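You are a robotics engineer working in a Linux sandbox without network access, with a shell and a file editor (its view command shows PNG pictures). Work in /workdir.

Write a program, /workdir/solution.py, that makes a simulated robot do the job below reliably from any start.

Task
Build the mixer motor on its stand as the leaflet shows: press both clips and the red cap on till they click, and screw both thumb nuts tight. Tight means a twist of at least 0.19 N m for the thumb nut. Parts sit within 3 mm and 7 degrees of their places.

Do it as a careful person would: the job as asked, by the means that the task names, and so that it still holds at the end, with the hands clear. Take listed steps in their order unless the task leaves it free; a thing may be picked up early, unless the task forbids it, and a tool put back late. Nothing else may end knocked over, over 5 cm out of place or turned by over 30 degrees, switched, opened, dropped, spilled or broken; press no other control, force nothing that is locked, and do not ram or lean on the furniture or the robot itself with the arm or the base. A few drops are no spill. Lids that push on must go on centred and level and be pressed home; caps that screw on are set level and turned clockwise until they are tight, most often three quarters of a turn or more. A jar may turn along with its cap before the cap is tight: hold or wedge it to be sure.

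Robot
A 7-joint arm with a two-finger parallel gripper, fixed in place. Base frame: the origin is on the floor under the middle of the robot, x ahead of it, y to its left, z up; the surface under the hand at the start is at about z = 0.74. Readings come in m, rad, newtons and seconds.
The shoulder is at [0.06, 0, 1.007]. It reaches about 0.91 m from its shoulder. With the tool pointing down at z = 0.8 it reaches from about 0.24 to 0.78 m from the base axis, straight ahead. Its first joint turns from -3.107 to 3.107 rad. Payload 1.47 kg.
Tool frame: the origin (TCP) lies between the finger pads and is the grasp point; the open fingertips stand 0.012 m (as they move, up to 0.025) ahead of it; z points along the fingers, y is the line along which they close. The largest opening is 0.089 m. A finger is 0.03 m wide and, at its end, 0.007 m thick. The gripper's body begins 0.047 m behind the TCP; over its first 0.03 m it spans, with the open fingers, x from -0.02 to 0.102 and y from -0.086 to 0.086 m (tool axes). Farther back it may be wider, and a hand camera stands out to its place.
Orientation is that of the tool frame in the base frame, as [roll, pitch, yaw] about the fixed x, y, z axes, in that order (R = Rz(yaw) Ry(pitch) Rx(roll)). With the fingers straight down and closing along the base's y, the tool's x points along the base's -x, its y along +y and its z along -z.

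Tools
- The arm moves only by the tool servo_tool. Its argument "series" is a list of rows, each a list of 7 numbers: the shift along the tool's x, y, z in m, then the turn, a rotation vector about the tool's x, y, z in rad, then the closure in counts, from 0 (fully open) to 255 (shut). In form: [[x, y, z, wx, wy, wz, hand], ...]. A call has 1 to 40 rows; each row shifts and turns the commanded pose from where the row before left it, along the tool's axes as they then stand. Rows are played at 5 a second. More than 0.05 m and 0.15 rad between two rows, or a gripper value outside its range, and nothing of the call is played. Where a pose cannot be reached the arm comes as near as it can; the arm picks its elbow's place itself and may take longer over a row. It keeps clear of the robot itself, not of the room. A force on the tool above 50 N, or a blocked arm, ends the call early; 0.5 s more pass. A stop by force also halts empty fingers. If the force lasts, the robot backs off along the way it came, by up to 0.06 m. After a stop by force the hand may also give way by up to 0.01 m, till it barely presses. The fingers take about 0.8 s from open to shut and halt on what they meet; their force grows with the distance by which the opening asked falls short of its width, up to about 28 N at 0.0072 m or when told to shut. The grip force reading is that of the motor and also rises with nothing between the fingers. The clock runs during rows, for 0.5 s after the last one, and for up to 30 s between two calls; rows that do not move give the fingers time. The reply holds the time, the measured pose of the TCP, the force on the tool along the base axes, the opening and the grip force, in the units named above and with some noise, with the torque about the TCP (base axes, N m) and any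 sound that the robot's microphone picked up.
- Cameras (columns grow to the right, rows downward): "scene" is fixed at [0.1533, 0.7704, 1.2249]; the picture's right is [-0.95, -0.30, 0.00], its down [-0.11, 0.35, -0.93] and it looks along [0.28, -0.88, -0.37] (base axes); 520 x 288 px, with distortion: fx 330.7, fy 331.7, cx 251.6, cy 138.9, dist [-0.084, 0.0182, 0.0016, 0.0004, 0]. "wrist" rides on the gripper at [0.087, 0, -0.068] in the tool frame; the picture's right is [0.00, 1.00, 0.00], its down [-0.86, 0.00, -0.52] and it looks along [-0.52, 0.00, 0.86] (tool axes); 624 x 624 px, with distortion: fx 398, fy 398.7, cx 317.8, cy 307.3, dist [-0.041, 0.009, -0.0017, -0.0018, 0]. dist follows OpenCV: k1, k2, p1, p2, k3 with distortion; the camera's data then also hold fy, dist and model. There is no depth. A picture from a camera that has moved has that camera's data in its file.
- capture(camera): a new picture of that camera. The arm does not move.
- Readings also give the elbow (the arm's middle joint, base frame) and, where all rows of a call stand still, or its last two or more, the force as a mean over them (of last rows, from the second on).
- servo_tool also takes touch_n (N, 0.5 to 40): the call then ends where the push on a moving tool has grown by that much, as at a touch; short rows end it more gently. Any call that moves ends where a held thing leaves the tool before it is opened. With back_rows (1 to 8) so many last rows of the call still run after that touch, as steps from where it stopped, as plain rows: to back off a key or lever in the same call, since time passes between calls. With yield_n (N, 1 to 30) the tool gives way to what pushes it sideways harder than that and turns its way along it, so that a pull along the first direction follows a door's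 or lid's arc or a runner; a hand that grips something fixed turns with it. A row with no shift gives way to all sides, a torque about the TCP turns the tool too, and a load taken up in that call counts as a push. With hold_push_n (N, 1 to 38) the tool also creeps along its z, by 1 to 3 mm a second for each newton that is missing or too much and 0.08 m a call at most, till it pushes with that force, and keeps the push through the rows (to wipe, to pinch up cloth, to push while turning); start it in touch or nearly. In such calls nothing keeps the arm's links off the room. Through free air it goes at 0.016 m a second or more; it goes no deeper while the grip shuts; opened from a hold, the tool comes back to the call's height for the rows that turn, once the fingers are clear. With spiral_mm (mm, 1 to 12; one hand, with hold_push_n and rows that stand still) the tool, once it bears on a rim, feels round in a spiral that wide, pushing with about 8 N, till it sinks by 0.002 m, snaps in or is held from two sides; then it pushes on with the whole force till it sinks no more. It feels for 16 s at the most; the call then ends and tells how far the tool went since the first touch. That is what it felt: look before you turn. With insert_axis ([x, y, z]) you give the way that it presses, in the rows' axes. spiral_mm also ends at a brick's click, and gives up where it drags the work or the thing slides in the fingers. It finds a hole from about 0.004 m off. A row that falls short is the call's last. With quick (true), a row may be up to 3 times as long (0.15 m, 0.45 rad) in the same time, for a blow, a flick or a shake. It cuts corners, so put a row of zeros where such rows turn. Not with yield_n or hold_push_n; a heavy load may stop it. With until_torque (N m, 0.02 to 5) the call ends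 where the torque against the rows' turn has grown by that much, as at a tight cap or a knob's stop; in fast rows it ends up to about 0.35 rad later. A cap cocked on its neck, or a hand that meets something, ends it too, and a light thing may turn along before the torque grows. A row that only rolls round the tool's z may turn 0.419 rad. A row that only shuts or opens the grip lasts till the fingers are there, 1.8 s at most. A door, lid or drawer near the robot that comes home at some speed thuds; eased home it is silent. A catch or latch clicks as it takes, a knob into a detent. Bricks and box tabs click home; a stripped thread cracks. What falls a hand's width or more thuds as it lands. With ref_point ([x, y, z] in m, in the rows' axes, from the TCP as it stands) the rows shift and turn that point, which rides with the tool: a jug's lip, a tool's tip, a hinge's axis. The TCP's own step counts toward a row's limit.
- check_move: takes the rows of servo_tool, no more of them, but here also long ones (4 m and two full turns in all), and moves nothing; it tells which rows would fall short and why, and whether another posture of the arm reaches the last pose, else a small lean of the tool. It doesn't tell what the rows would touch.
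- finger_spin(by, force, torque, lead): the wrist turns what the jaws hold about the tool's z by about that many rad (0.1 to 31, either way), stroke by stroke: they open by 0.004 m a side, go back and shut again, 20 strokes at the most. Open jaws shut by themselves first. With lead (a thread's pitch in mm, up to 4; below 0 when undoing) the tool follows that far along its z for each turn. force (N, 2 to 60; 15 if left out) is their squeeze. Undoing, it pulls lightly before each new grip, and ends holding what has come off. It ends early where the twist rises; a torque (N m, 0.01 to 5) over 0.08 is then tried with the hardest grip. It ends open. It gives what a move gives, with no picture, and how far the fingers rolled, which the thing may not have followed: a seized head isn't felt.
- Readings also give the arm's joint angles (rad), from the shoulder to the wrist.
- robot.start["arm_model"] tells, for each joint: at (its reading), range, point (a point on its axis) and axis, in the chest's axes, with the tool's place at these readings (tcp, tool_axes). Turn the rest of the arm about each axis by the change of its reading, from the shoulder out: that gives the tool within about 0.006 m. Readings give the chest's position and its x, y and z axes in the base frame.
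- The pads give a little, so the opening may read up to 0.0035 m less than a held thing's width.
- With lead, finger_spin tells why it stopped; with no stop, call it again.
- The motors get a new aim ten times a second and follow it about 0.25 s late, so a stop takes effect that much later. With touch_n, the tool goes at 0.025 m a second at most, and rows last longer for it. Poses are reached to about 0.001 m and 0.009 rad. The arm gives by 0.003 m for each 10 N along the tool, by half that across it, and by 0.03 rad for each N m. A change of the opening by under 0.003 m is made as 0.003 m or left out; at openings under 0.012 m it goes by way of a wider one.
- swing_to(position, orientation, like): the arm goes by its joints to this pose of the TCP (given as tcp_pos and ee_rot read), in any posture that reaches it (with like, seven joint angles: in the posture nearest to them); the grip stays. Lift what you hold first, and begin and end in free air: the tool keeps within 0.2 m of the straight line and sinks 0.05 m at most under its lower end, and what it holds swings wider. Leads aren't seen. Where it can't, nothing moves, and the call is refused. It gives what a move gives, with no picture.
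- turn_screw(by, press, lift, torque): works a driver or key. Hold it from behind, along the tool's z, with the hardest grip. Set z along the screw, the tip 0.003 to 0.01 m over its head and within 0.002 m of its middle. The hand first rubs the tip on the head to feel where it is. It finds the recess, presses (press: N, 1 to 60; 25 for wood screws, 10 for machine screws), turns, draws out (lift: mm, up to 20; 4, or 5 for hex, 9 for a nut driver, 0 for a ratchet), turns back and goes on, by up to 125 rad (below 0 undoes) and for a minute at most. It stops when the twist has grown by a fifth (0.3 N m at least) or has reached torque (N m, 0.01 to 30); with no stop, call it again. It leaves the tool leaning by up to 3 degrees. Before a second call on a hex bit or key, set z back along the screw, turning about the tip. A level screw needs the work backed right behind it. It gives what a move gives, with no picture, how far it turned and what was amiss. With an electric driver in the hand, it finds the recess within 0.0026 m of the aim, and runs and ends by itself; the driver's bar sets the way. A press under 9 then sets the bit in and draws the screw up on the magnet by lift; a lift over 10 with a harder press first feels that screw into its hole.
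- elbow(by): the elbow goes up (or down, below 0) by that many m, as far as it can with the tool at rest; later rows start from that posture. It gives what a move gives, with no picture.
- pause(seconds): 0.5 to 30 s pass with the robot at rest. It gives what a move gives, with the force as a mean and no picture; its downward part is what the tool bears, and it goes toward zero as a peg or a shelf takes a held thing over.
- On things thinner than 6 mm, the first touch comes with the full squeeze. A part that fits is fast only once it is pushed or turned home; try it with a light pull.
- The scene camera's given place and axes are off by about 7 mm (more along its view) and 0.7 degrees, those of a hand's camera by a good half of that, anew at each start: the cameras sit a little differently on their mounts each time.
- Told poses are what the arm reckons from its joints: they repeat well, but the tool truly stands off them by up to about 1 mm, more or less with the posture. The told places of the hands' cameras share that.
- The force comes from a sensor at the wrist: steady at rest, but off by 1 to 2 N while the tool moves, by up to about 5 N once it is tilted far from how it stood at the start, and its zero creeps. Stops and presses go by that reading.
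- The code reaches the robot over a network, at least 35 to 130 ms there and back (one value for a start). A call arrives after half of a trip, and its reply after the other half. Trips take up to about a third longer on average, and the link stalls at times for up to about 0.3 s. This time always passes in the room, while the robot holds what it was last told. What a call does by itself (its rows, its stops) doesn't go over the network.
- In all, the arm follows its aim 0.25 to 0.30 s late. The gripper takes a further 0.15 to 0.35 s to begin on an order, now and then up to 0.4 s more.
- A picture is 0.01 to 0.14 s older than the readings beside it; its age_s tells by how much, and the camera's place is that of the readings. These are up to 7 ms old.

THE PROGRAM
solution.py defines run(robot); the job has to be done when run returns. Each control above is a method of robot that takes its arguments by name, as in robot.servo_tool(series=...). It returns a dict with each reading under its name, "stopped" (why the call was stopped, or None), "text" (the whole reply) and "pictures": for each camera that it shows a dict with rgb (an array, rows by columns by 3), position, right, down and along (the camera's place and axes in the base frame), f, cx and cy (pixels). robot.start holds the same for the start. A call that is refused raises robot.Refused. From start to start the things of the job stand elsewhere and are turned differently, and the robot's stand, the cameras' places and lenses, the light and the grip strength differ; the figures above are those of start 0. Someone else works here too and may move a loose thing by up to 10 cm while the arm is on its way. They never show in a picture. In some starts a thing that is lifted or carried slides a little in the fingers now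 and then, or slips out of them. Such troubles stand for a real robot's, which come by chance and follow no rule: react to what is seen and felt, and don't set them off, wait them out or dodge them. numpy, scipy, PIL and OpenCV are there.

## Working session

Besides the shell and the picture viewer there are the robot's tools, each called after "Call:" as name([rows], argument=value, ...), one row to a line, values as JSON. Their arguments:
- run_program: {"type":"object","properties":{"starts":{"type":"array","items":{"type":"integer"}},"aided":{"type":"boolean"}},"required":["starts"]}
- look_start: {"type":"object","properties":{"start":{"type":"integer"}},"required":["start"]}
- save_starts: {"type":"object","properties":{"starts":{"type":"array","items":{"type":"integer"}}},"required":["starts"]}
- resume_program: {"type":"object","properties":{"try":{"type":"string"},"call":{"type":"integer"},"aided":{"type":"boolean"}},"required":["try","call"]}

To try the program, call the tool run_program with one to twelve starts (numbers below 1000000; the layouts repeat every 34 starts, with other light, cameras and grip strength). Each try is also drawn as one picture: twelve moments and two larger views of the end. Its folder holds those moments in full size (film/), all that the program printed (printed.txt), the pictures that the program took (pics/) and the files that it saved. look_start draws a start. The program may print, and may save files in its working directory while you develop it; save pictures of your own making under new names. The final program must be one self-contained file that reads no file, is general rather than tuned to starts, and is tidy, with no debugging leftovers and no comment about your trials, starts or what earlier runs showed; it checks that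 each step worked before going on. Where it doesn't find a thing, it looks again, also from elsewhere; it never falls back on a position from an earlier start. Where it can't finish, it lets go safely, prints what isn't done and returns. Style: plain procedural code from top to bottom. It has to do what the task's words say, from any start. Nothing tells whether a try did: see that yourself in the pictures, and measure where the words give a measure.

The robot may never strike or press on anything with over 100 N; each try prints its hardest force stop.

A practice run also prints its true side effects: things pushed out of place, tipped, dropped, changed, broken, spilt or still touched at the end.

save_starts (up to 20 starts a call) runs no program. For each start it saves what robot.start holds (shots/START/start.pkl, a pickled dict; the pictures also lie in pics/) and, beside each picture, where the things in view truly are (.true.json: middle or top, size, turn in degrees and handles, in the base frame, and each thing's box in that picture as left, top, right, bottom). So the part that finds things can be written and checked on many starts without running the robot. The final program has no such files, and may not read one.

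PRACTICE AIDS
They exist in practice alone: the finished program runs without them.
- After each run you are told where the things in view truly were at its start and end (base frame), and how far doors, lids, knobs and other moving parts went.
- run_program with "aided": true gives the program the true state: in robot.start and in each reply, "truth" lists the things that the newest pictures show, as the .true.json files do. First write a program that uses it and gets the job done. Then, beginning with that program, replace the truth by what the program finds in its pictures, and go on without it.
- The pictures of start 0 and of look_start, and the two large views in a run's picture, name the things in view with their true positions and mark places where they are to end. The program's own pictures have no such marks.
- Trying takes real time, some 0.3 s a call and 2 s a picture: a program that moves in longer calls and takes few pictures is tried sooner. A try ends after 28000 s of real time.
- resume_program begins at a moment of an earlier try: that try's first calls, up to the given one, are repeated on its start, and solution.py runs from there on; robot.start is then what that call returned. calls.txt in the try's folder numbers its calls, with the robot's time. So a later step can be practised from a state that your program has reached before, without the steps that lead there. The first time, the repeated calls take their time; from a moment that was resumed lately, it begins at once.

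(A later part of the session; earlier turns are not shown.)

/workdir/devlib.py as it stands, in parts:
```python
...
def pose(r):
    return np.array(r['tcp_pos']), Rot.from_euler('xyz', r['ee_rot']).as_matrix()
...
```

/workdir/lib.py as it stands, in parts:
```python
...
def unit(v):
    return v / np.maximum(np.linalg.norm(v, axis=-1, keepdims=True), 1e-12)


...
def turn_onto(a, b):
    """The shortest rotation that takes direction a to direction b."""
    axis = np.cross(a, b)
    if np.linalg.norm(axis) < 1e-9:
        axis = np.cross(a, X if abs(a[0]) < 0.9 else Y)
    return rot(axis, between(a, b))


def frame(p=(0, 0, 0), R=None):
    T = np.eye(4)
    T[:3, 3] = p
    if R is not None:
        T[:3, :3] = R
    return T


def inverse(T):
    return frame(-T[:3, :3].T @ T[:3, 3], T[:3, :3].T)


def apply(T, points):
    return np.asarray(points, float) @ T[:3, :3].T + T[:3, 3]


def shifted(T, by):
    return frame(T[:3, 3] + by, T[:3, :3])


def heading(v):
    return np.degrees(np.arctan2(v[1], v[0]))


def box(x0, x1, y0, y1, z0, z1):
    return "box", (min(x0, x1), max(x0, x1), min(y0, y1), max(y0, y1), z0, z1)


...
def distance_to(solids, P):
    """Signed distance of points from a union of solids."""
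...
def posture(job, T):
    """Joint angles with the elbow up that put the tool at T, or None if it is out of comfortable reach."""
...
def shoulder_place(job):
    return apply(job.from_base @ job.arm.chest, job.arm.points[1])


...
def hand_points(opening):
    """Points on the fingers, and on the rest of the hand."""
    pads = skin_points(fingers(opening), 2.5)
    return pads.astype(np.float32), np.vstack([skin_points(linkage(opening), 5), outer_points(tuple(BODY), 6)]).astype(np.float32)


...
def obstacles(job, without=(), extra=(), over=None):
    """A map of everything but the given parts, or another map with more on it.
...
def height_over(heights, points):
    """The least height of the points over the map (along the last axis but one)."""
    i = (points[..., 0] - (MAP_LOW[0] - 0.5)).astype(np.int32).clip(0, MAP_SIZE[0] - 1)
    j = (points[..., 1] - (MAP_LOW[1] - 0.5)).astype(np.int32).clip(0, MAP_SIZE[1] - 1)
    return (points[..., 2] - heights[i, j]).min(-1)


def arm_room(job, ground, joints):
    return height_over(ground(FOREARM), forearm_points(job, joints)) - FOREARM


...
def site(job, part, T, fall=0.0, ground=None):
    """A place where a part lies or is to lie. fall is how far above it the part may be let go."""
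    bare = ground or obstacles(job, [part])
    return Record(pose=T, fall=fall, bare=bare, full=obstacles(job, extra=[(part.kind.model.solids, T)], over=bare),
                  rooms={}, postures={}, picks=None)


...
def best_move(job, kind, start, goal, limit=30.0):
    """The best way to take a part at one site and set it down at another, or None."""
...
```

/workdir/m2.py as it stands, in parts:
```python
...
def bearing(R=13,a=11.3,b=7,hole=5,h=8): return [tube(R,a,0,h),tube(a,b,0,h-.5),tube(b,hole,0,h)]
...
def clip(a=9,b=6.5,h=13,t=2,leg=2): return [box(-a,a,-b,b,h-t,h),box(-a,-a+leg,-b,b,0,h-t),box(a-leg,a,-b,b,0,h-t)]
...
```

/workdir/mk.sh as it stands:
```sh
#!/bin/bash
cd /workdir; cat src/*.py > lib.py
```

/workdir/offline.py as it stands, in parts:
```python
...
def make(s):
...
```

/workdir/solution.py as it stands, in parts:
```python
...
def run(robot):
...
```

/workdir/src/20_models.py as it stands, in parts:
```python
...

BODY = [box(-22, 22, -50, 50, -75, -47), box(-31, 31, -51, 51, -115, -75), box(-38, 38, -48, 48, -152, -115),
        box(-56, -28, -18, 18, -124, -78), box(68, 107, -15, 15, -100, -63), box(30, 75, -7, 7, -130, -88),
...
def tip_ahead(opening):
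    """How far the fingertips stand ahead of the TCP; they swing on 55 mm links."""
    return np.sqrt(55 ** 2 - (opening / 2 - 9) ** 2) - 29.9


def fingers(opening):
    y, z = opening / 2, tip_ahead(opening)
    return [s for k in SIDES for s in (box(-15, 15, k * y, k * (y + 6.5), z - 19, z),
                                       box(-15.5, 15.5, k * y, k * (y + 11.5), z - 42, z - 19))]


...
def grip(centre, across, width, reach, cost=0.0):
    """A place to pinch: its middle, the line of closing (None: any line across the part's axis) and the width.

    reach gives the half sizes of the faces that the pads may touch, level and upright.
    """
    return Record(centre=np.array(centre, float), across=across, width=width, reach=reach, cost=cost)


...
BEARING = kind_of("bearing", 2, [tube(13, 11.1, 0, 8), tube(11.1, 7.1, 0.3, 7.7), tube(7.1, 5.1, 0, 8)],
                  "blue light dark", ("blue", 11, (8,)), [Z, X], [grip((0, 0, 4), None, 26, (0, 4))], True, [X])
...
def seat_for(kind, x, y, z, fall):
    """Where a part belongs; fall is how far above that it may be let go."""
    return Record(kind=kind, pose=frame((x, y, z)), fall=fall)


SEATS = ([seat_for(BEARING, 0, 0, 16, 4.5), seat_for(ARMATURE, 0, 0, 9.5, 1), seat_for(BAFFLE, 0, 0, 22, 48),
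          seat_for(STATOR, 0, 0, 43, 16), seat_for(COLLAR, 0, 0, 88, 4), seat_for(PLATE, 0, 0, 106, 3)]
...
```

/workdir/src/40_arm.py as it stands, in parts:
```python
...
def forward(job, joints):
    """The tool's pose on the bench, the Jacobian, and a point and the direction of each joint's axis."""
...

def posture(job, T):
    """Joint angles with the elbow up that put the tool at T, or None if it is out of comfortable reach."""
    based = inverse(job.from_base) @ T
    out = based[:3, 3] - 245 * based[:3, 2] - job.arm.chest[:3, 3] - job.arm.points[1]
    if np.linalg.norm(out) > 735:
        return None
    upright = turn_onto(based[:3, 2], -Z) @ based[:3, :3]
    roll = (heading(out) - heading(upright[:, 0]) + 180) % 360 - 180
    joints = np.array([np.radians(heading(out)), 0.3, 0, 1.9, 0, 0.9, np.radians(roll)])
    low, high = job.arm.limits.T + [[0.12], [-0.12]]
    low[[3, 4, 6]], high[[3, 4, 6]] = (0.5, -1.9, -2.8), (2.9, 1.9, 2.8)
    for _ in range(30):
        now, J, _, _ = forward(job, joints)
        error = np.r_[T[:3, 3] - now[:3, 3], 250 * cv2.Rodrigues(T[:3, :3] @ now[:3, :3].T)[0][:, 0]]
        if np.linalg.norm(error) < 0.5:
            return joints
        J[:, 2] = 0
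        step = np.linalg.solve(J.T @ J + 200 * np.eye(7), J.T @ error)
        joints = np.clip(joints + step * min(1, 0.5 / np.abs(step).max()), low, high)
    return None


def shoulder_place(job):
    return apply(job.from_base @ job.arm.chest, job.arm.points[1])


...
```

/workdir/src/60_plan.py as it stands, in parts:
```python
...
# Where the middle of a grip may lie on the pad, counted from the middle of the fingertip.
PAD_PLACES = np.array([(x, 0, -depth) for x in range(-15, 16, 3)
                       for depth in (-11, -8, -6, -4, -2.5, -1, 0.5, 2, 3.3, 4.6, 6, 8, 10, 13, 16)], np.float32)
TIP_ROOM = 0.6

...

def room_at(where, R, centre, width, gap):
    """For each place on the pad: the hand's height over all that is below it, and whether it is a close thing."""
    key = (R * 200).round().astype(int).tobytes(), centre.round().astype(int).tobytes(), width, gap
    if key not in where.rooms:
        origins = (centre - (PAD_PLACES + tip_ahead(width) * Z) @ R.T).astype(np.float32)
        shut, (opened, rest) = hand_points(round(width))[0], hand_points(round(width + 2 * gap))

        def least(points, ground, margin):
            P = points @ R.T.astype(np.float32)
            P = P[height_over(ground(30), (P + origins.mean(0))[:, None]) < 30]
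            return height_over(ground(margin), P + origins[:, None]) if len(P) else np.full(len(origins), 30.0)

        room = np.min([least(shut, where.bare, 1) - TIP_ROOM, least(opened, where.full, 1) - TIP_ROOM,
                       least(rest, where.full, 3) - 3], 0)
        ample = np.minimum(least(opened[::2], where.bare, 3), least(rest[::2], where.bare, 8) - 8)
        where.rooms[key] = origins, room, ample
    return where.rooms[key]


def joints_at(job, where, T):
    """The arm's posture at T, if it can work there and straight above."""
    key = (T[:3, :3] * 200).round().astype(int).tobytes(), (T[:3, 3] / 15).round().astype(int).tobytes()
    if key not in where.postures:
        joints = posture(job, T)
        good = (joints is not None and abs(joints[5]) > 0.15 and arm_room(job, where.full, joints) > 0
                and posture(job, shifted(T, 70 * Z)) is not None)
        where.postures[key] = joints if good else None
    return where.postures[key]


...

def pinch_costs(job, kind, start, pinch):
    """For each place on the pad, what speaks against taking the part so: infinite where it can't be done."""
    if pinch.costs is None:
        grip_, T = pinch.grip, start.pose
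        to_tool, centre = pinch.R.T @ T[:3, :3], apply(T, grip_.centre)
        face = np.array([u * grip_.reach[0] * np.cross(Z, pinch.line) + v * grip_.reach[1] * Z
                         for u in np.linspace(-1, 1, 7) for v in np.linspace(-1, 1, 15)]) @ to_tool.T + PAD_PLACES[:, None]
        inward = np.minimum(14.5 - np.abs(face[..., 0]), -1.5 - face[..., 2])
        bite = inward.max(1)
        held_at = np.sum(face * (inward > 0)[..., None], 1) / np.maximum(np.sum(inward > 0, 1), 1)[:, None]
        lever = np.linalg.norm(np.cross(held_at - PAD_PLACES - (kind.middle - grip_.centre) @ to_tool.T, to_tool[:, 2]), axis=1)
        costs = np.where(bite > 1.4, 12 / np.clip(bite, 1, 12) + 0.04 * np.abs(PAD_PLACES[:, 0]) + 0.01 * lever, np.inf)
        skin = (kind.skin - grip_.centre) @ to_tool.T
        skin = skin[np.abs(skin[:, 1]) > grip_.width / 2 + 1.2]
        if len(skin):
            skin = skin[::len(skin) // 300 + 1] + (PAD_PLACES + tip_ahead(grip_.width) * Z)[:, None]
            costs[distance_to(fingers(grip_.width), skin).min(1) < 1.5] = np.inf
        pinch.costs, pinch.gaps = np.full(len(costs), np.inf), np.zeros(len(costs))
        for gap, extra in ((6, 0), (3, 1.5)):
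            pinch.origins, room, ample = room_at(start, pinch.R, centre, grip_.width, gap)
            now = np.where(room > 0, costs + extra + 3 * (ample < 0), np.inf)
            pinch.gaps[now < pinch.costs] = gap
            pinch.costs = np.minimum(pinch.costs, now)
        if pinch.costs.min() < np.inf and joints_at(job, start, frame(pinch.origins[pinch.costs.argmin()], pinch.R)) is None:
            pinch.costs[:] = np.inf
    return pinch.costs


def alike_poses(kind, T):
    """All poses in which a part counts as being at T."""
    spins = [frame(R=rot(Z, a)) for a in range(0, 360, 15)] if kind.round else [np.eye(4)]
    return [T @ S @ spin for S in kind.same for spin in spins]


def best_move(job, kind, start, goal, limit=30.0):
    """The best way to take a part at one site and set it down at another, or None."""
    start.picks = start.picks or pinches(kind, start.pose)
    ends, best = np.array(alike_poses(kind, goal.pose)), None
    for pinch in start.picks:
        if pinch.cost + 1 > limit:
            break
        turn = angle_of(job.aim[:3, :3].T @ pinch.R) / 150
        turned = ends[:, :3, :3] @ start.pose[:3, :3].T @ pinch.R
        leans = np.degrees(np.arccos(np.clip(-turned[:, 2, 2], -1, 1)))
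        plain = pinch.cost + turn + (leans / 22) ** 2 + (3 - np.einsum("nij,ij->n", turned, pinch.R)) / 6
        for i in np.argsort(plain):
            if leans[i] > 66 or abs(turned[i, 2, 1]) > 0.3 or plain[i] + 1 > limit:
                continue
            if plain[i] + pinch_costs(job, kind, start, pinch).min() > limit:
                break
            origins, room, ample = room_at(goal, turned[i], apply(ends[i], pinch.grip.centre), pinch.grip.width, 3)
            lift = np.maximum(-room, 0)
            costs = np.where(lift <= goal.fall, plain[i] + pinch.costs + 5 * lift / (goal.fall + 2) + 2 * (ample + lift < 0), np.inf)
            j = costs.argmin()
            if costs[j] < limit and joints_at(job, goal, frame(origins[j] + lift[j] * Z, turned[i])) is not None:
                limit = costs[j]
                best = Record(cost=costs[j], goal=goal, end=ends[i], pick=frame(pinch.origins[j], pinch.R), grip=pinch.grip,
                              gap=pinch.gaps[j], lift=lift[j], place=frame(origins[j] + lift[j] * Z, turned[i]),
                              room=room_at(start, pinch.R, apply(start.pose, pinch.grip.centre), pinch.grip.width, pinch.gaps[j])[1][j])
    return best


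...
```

```bash
cd /workdir && export OMP_NUM_THREADS=1
python - <<'EOF'
import re
p='/workdir/src/60_plan.py'; s=open(p).read()
s=s.replace('''PAD_PLACES = np.array([(x, 0, -depth) for x in range(-15, 16, 3)
                       for depth in (-11, -8, -6, -4, -2.5, -1, 0.5, 2, 3.3, 4.6, 6, 8, 10, 13, 16)], np.float32)
''','''PAD_PLACES = np.array([(x, 0, -depth) for x in np.arange(-15, 15.1, 1.5)
                       for depth in (-11, -9, -7, -5.5, *np.arange(-4, 7, 0.7), 8, 10, 13, 16)], np.float32)
SIDEWAYS = np.arange(-22, 23, 2.0)
''')
a=s.index('def room_at'); b=s.index('def joints_at')
s=s[:a]+'''def room_at(where, R, centre, width, gap):
    """For each place on the pad: the TCP, the hand's height over all that is below it, and that with wide margins."""
    key = (R * 200).round().astype(int).tobytes(), centre.round().astype(int).tobytes(), width, gap
    if key not in where.rooms:
        level, origin, offsets = unit(np.cross(R[:, 1], Z)), centre - tip_ahead(width) * R[:, 2], -PAD_PLACES @ R.T
        shifts = (SIDEWAYS[:, None, None] * level).astype(np.float32)

        def near(points):
            P = (points @ R.T + origin).astype(np.float32)
            return P[height_over(where.full(35), P[:, None]) < 30]

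        def least(P, ground):
            heights = height_over(ground, P + shifts) if len(P) else np.full(len(shifts), 30.0)
            return np.interp(offsets @ level, SIDEWAYS, heights) + offsets[:, 2]

        shut, opened, rest = map(near, (hand_points(round(width))[0], *hand_points(round(width + 2 * gap))))
        room = np.min([least(shut, where.bare(1)) - TIP_ROOM, least(opened, where.full(1)) - TIP_ROOM,
                       least(rest, where.full(3)) - 3], 0)
        ample = np.minimum(least(opened[::2], where.bare(3)), least(rest[::2], where.bare(8)) - 8)
        where.rooms[key] = origin + offsets, room, ample
    return where.rooms[key]


'''+s[b:]
a=s.index('def pinch_costs'); b=s.index('def alike_poses')
s=s[:a]+'''def pinch_costs(job, kind, start, pinch):
    """For each place on the pad, what speaks against taking the part so: infinite where it can't be done."""
    if pinch.costs is None:
        grip_, T = pinch.grip, start.pose
        to_tool, centre = pinch.R.T @ T[:3, :3], apply(T, grip_.centre)
        costs, pinch.gaps = np.full(len(PAD_PLACES), np.inf), np.zeros(len(PAD_PLACES))
        for gap, extra in ((6, 0), (3, 1.5)):
            pinch.origins, pinch.room, ample = room_at(start, pinch.R, centre, grip_.width, gap)
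            now = np.where(pinch.room > 0, extra + 3 * (ample < 0), np.inf)
            pinch.gaps[now < costs] = gap
            costs = np.minimum(costs, now)
        places = PAD_PLACES[costs < np.inf]
        face = np.array([u * grip_.reach[0] * np.cross(Z, pinch.line) + v * grip_.reach[1] * Z for v in np.linspace(-1, 1, 15)
                         for u in np.linspace(-1, 1, 7 if grip_.reach[0] else 1)]) @ to_tool.T + places[:, None]
        inward = np.minimum(14.5 - np.abs(face[..., 0]), -1.5 - face[..., 2])
        bite = inward.max(1)
        held_at = np.sum(face * (inward > 0)[..., None], 1) / np.maximum(np.sum(inward > 0, 1), 1)[:, None]
        lever = np.linalg.norm(np.cross(held_at - places - (kind.middle - grip_.centre) @ to_tool.T, to_tool[:, 2]), axis=1)
        skin = (kind.skin - grip_.centre) @ to_tool.T
        skin = skin[np.abs(skin[:, 1]) > grip_.width / 2 + 1.2]
        good = bite > 1.4
        if len(skin):
            skin = skin[::len(skin) // 300 + 1] + (places[good] + tip_ahead(grip_.width) * Z)[:, None]
            good[good] = distance_to(fingers(grip_.width), skin).min(1) > 1.5
        costs[costs < np.inf] += np.where(good, 12 / np.clip(bite, 1, 12) + 0.04 * np.abs(places[:, 0]) + 0.01 * lever, np.inf)
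        if costs.min() < np.inf and joints_at(job, start, frame(pinch.origins[costs.argmin()], pinch.R)) is None:
            costs[:] = np.inf
        pinch.costs = costs
    return pinch.costs


'''+s[b:]
s=s.replace('''place=frame(origins[j] + lift[j] * Z, turned[i]),
                              room=room_at(start, pinch.R, apply(start.pose, pinch.grip.centre), pinch.grip.width, pinch.gaps[j])[1][j])''','''place=frame(origins[j] + lift[j] * Z, turned[i]), room=pinch.room[j])''')
open(p,'w').write(s)
p='/workdir/src/20_models.py'; s=open(p).read()
s=s.replace("box(-22, 22, -50, 50, -75, -47)","box(-21, 27, -50, 50, -75, -47)")
open(p,'w').write(s)
EOF
sed -i 's/if os.path.exists(f.tmp\/found{s}.pkl.):/if os.path.exists(f"tmp\/found{s}.pkl") and s in (15,32):/' offline.py
./mk.sh && timeout 550 python offline.py -v 0 2
```

```text
0:  bearingFAIL at [-410. -193.    4.] tilt0 25s armature(1 w22 L0>0 lift0) baffle(6 w59 L0>0 lift44) stator(3 w59 L0>0 lift5) collar(1 w59 L0>0 lift0) plate(8 w13 L25>25 lift0) choke(1 w11 L0>0 lift0 t0>0 5s)(2 w11 L0>0 lift0) choke(3 w11 L0>0 lift0) brush(3 w8 L0>0 lift0) brush(2 w8 L0>0 lift0) clip(16 w13 L60>30 lift2 t90>0)(2 w18 L0>0 lift0) clip(1 w18 L0>0 lift0) bridge(1 w34 L0>0 lift0) bearing(7 w26 L0>0 lift3) nut(1 w25 L0>0 lift0) nut(15 w12 L60>30 lift0 t180>90 8s)(11 w25 L45>45 lift0 t90>0) [45s]
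2:  bearing(24 w26 L60>60 lift4 24s) armature(1 w22 L0>0 lift0) baffle(6 w59 L0>0 lift44) stator(4 w59 L0>0 lift5) collar(1 w59 L0>0 lift0) plate(2 w63 L0>0 lift0) choke(6 w11 L25>25 lift0) choke(2 w11 L0>0 lift0) brush(3 w8 L0>0 lift0) brush(5 w17 L25>25 lift0 t0>0)(3 w8 L0>0 lift0) clip(2 w18 L0>0 lift0) clip(5 w18 L10>10 lift0) bridge(1 w34 L0>0 lift0) bearing(7 w26 L0>0 lift3) nut(1 w25 L0>0 lift0) nut(1 w25 L0>0 lift0) [32s]
```

```bash
cd /workdir && export OMP_NUM_THREADS=1 && cat > t14.py <<'EOF'
from offline import *
job=make(2)
p=[p for p in job.parts if p.kind is BEARING][0]
seat=SEATS[0]
ground=obstacles(job,[p]); start=site(job,p,p.pose,ground=ground); goal=site(job,p,seat.pose,seat.fall,ground)
for L in (30,35,40,45,50,55,60):
  for yaw in (90,):
    R=rot(Z,yaw+180)@rot(Y,L)@DOWN
    o,room,ample=room_at(goal,R,np.array([0,0,20.]),26,3)
    pin=Record(grip=BEARING.grips[0],line=R[:,1],R=R,costs=None,cost=0)
    c=pinch_costs(job,BEARING,start,pin)
    ok=c<np.inf
    if ok.any():
        j=np.argmax(np.where(ok,room,-1e9)); print(L,yaw,R[:,2].round(2),ok.sum(),c.min().round(1),'best room',room[j].round(1),PAD_PLACES[j],c[j], joints_at(job,goal,frame(o[j],R)))
    else: print(L,yaw,'no pick')
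import cProfile,pstats
cProfile.run('m=best_move(job,BEARING,start,goal)','tmp/prof'); pstats.Stats('tmp/prof').sort_stats('cumtime').print_stats(12)
EOF
python t14.py 2>&1 | cut -c1-170
```

```text
30 90 [ 0.    0.5  -0.87] 23 3.8 best room -87.3 [-12.    0.    0.5] 8.676152411977794 None
35 90 no pick
40 90 no pick
45 90 no pick
50 90 no pick
55 90 no pick
60 90 no pick
Sat Dec 26 12:26:59 2026    tmp/prof

         1955236 function calls (1955235 primitive calls) in 4.909 seconds

   Ordered by: cumulative time
   List reduced from 143 to 12 due to restriction <12>

   ncalls  tottime  percall  cumtime  percall filename:lineno(function)
        1    0.000    0.000    4.909    4.909 {built-in method builtins.exec}
        1    0.000    0.000    4.909    4.909 <string>:1(<module>)
        1    0.126    0.126    4.909    4.909 /workdir/lib.py:1232(best_move)
     5738    0.102    0.000    3.438    0.001 /workdir/lib.py:1195(pinch_costs)
     6377    0.069    0.000    3.287    0.001 /workdir/lib.py:1146(room_at)
     6050    1.492    0.000    2.741    0.000 /workdir/lib.py:1157(least)
     9912    1.094    0.000    1.397    0.000 /workdir/lib.py:630(height_over)
      324    0.005    0.000    0.954    0.003 /workdir/lib.py:1169(joints_at)
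      514    0.068    0.000    0.889    0.002 /workdir/lib.py:533(posture)
     3577    0.239    0.000    0.619    0.000 /workdir/lib.py:521(forward)
     3630    0.183    0.000    0.365    0.000 /workdir/lib.py:1153(near)
```

```bash
cd /workdir && export OMP_NUM_THREADS=1 && cat > t14.py <<'EOF'
from offline import *
for s in (2,0):
  job=make(s)
  p=[p for p in job.parts if p.kind is BEARING][0]
  seat=SEATS[0]
  print('shoulder',shoulder_place(job).round(), p.pose[:3,3].round())
  ground=obstacles(job,[p]); start=site(job,p,frame((200,-100,0)),ground=obstacles(job,job.parts)); goal=site(job,p,seat.pose,seat.fall,ground)
  for L in (30,35,40,45,50,55,60):
    yaw=90
    R=rot(Z,yaw+180)@rot(Y,L)@DOWN
    o,room,ample=room_at(goal,R,np.array([0,0,20.]),26,3)
    pin=Record(grip=BEARING.grips[0],line=R[:,1],R=R,costs=None,cost=0)
    c=pinch_costs(job,BEARING,start,pin)
    ok=c<np.inf
    if ok.any():
        j=np.argmax(np.where(ok,room,-1e9)); q=posture(job,frame(o[j],R)); print(L,yaw,R[:,2].round(2),ok.sum(),c.min().round(1),'best room',room[j].round(1),PAD_PLACES[j],c[j].round(1), q if q is None else (q.round(2),arm_room(job,goal.full,q).round()))
    else: print(L,yaw,'no pick',(pin.room>0).sum(),posture(job,frame(pin.origins[300],R)))
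EOF
python t14.py 2>&1 | cut -c1-170
```

```text
shoulder [ 168. -511.  267.] [ -6. -90.   0.]
30 90 [ 0.    0.5  -0.87] 23 3.8 best room -87.3 [-12.    0.    0.5] 8.7 (array([ 1.02,  0.38,  0.  ,  2.23, -1.4 ,  0.12,  1.61]), np.float64(162.0))
35 90 [ 0.    0.57 -0.82] 16 4.0 best room -85.5 [-12.    0.   -0.2] 6.6 (array([ 1.03,  0.38,  0.  ,  2.2 , -1.84,  0.15,  2.04]), np.float64(151.0))
40 90 no pick 93 None
45 90 no pick 83 None
50 90 no pick 77 [ 0.61218598  0.6819959   0.          2.88260474 -0.137789   -1.29093795
 -0.07367127]
55 90 no pick 72 [ 0.6088799   0.81243208  0.          2.84699459 -0.14500453 -1.47162439
 -0.08747823]
60 90 no pick 68 None
shoulder [-182. -501.  267.] [-410. -193.    0.]
30 90 [ 0.    0.5  -0.87] 23 3.8 best room -87.3 [-12.    0.    0.5] 8.7 (array([-0.27,  0.37,  0.  ,  2.24,  1.41,  0.14, -1.65]), np.float64(124.0))
35 90 [ 0.    0.57 -0.82] 16 4.0 best room -85.5 [-12.    0.   -0.2] 6.6 (array([-0.29,  0.37,  0.  ,  2.22,  1.81,  0.17, -2.06]), np.float64(113.0))
40 90 [ 0.    0.64 -0.77] 16 3.9 best room -82.8 [-13.5   0.   -0.2] 7.3 None
45 90 [ 0.    0.71 -0.71] 16 3.7 best room -5.9 [-10.5   0.   -0.2] 8.3 None
50 90 [ 0.    0.77 -0.64] 13 3.5 best room -3.2 [-15.    0.   -0.9] 6.7 None
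55 90 [ 0.    0.82 -0.57] 15 3.3 best room -9.3 [-15.    0.   -1.6] 5.6 None
60 90 [ 0.    0.87 -0.5 ] 13 3.4 best room -19.7 [-15.   0.  -3.] 4.6 None
```

```bash
cd /workdir && export OMP_NUM_THREADS=1 && python - <<'EOF'
p='/workdir/src/40_arm.py'; s=open(p).read()
a=s.index('def posture'); b=s.index('def shoulder_place')
s=s[:a]+'''def posture(job, T, near=None):
    """Joint angles with the elbow up that put the tool at T, or None if it is out of comfortable reach.

    With near, they are those that the arm comes to from that posture.
    """
    based = inverse(job.from_base) @ T
    out = based[:3, 3] - 245 * based[:3, 2] - job.arm.chest[:3, 3] - job.arm.points[1]
    if np.linalg.norm(out) > 735:
        return None
    upright = turn_onto(based[:3, 2], -Z) @ based[:3, :3]
    roll = (heading(out) - heading(upright[:, 0]) + 180) % 360 - 180
    joints = np.array([np.radians(heading(out)), 0.3, 0, 1.9, 0, 0.9, np.radians(roll)] if near is None else near)
    low, high = job.arm.limits.T + [[0.12], [-0.12]]
    low[3], high[3] = 0.5, 2.9
    for _ in range(30):
        now, J, _, _ = forward(job, joints)
        error = np.r_[T[:3, 3] - now[:3, 3], 250 * cv2.Rodrigues(T[:3, :3] @ now[:3, :3].T)[0][:, 0]]
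        if np.linalg.norm(error) < 0.5:
            return joints if abs(joints[6]) < (2.8 if near is None else 2.95) else None
        J[:, 2] = 0
        step = np.linalg.solve(J.T @ J + 100 * np.eye(7), J.T @ error)
        joints = joints + step * min(1, 0.5 / np.abs(step).max())
        if near is None and abs(joints[4]) > 1.75:
            joints[4:] = joints[4] - np.sign(joints[4]) * np.pi, -joints[5], joints[6] + np.pi
        joints[:6] = np.clip(joints, low, high)[:6]
        joints[6] = (joints[6] + np.pi) % (2 * np.pi) - np.pi if near is None else joints[6]
    return None


'''+s[b:]
open(p,'w').write(s)
p='/workdir/src/60_plan.py'; s=open(p).read()
s=s.replace('''        good = (joints is not None and abs(joints[5]) > 0.15 and arm_room(job, where.full, joints) > 0
                and posture(job, shifted(T, 70 * Z)) is not None)''','''        good = (joints is not None and arm_room(job, where.full, joints) > 0
                and posture(job, shifted(T, 70 * Z), joints) is not None)''')
open(p,'w').write(s)
p='/workdir/src/20_models.py'; s=open(p).read()
s=s.replace("seat_for(BEARING, 0, 0, 16, 4.5)","seat_for(BEARING, 0, 0, 16, 6.5)")
open(p,'w').write(s)
EOF
./mk.sh; timeout 550 python offline.py
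```

```text
0:  bearingFAIL at [-410. -193.    4.] tilt0 21s choke(1 w11 L0>0 lift0 t0>0 5s)(2 w11 L0>0 lift0) clip(16 w13 L60>30 lift2 t90>0)(2 w18 L0>0 lift0) nut(15 w12 L60>30 lift0 t180>90 8s)(11 w25 L45>45 lift0 t90>0) [40s]
1:  bearing(20 w26 L55>55 lift6 21s) choke(2 w11 L10>10 lift0 t0>0 5s)(2 w11 L0>0 lift0) brush(16 w17 L60>30 lift1 t90>0)(3 w8 L0>0 lift0) [32s]
2:  bearing(20 w26 L55>55 lift6 20s) brush(4 w17 L20>20 lift0 t0>0)(3 w8 L0>0 lift0) [27s]
3:  bearing(21 w26 L55>55 lift5 20s) choke(1 w11 L0>0 lift0 t0>0 18s)(2 w11 L0>0 lift0) bearing(10 w26 L20>20 lift3) [50s]
4:  bearing(21 w26 L55>55 lift6 21s) [28s]
5:  bearingFAIL at [105. -49.   4.] tilt0 20s stator(12 w59 L20>20 lift9) [25s]
6:  bearingFAIL at [ -53. -152.    4.] tilt0 22s choke(1 w11 L0>0 lift0 t0>0 9s)(2 w11 L0>0 lift0) clip(13 w13 L50>40 lift0 t180>90)(14 w13 L55>35 lift0 t90>0)(2 w18 L0>0 lift0) [40s]
7:  bearing(20 w26 L55>55 lift6 21s) choke(1 w11 L0>0 lift0 t0>0 9s)(2 w11 L0>0 lift0) brush(11 w8 L35>35 lift0) clip(9 w13 L10>10 lift0 t0>0)(2 w18 L0>0 lift0) bearing(11 w26 L40>40 lift0 t0>0 5s)(7 w26 L0>0 lift3) nut(13 w25 L35>61 lift0 t96>0) [41s]
8:  bearingFAIL at [-280.   19.   13.] tilt0 20s choke(1 w11 L0>0 lift0 t0>0 11s)(2 w11 L0>0 lift0) bearing(17 w26 L40>40 lift2 3s) [38s]
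9:  bearing(22 w26 L55>55 lift6 19s) choke(1 w11 L0>0 lift0 t0>0 5s)(4 w11 L0>0 lift0) choke(1 w11 L0>0 lift0 t0>0 5s)(3 w11 L0>0 lift0) brush(11 w8 L20>20 lift0) bridge(11 w34 L40>40 lift0) [39s]
10:  bearing(20 w26 L55>55 lift6 21s) choke(1 w11 L0>0 lift0 t0>0 4s)(2 w11 L0>0 lift0) choke(1 w11 L0>0 lift0 t0>0 5s)(2 w11 L0>0 lift0) clip(5 w13 L0>0 lift0 t90>90)(14 w13 L55>35 lift0 t90>0)(2 w18 L0>0 lift0) [36s]
11:  bearing(21 w26 L55>55 lift6 20s) choke(1 w11 L0>0 lift0 t0>0 5s)(2 w11 L0>0 lift0) brushFAIL at [-89.  23.   4.] tilt90 0s clip(8 w13 L10>10 lift0 t0>0)(2 w18 L0>0 lift0) bridge(12 w34 L45>45 lift0) [35s]
12:  bearingFAIL at [-264.  -70.   13.] tilt0 22s brush(16 w17 L60>30 lift1 t90>0)(3 w8 L0>0 lift0) clip(20 w18 L55>35 lift5 t180>90)(11 w18 L45>45 lift0 t90>0) [30s]
13:  bearing(21 w26 L50>50 lift5 22s) choke(1 w11 L0>0 lift0 t0>0 5s)(2 w11 L0>0 lift0) choke(1 w11 L0>0 lift0 t0>0 5s)(2 w11 L0>0 lift0) brush(18 w8 L50>50 lift0 t0>0)(3 w8 L0>0 lift0) [39s]
14:  bearing(20 w26 L55>55 lift6 22s) choke(7 w11 L0>0 lift0 t90>90 3s)(16 w11 L60>30 lift0 t90>0) [31s]
15:  bearing(21 w26 L50>50 lift6 23s) choke(1 w11 L1>2 lift0 t3>0 16s)(2 w11 L0>0 lift0) [45s]
16:  bearingFAIL at [ 52. -30.  14.] tilt0 23s choke(1 w11 L0>0 lift0 t0>0 8s)(2 w11 L0>0 lift0) brushFAIL at [-82.  -2.   4.] tilt90 0s clip(4 w13 L10>10 lift0 t0>0)(2 w18 L0>0 lift0) [38s]
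17:  bearing(22 w26 L55>55 lift6 19s) choke(1 w11 L0>0 lift0 t0>0 8s)(2 w11 L0>0 lift0) [34s]
18:  bearing(20 w26 L55>55 lift6 19s) nut(15 w12 L60>30 lift0 t180>90 7s)(11 w25 L45>45 lift0 t90>0) [31s]
19:  bearing(24 w26 L55>55 lift6 17s) chokeFAIL at [-104.  -35.    5.] tilt90 0s brush(11 w8 L30>30 lift0) nut(15 w12 L60>30 lift0 t180>90 7s)(11 w25 L45>45 lift0 t90>0) [29s]
20:  bearing(21 w26 L55>55 lift6 17s) choke(1 w11 L0>0 lift0 t0>0 9s)(2 w11 L0>0 lift0) [33s]
21:  bearing(22 w26 L55>55 lift6 22s) clip(12 w13 L50>40 lift0 t180>90)(14 w13 L55>35 lift0 t90>0)(2 w18 L0>0 lift0) nut(20 w25 L45>38 lift5 t152>69)(7 w25 L35>34 lift0 t69>0) [30s]
22:  bearing(26 w26 L45>45 lift6 22s) bridge(19 w14 L30>30 lift0 t0>0 4s)(2 w34 L0>0 lift0) nut(15 w12 L50>40 lift2 t180>90 8s)(11 w25 L45>45 lift0 t90>0) [41s]
23:  bearing(20 w26 L55>55 lift6 22s) stator(14 w59 L30>30 lift13) brush(23 w17 L25>65 lift5 t90>0)(3 w8 L0>0 lift0) [29s]
24:  bearing(20 w26 L50>50 lift6 19s) [25s]
25:  bearing(20 w26 L55>55 lift6 19s) choke(1 w11 L0>0 lift0 t0>0 7s)(2 w11 L0>0 lift0) choke(1 w11 L0>0 lift0 t0>0 7s)(2 w11 L0>0 lift0) brush(17 w17 L50>40 lift4 t90>0)(3 w8 L0>0 lift0) bearing(15 w26 L30>30 lift2) nutFAIL at [-9. 46. 20.] tilt0 5s [45s]
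26:  bearing(24 w26 L55>55 lift6 18s) choke(22 w11 L55>35 lift1 t90>0)(2 w11 L0>0 lift0) choke(1 w11 L0>0 lift0 t0>0 4s)(2 w11 L0>0 lift0) nut(14 w25 L50>40 lift1 t180>90 7s)(11 w25 L45>45 lift0 t90>0) [35s]
27:  bearing(20 w26 L55>55 lift6 18s) brush(3 w17 L10>10 lift0 t0>0)(3 w8 L0>0 lift0) bridge(11 w34 L40>40 lift0) [25s]
28:  bearing(20 w26 L50>50 lift6 19s) choke(10 w11 L10>10 lift0 t0>0 7s)(2 w11 L0>0 lift0) [30s]
29:  bearing(20 w26 L50>50 lift6 19s) brushFAIL at [-204.  195.    8.] tilt0 1s nut(15 w12 L7>61 lift0 t150>90)(11 w25 L40>50 lift0 t90>0) [24s]
30:  bearingFAIL at [61. 60.  4.] tilt0 19s choke(5 w11 L0>0 lift0 t90>90)(16 w11 L60>30 lift0 t90>0) choke(1 w11 L0>0 lift0 t0>0 8s)(2 w11 L0>0 lift0) clip(16 w13 L35>55 lift0 t180>90)(14 w13 L30>60 lift0 t90>0)(2 w18 L0>0 lift0) [37s]
```

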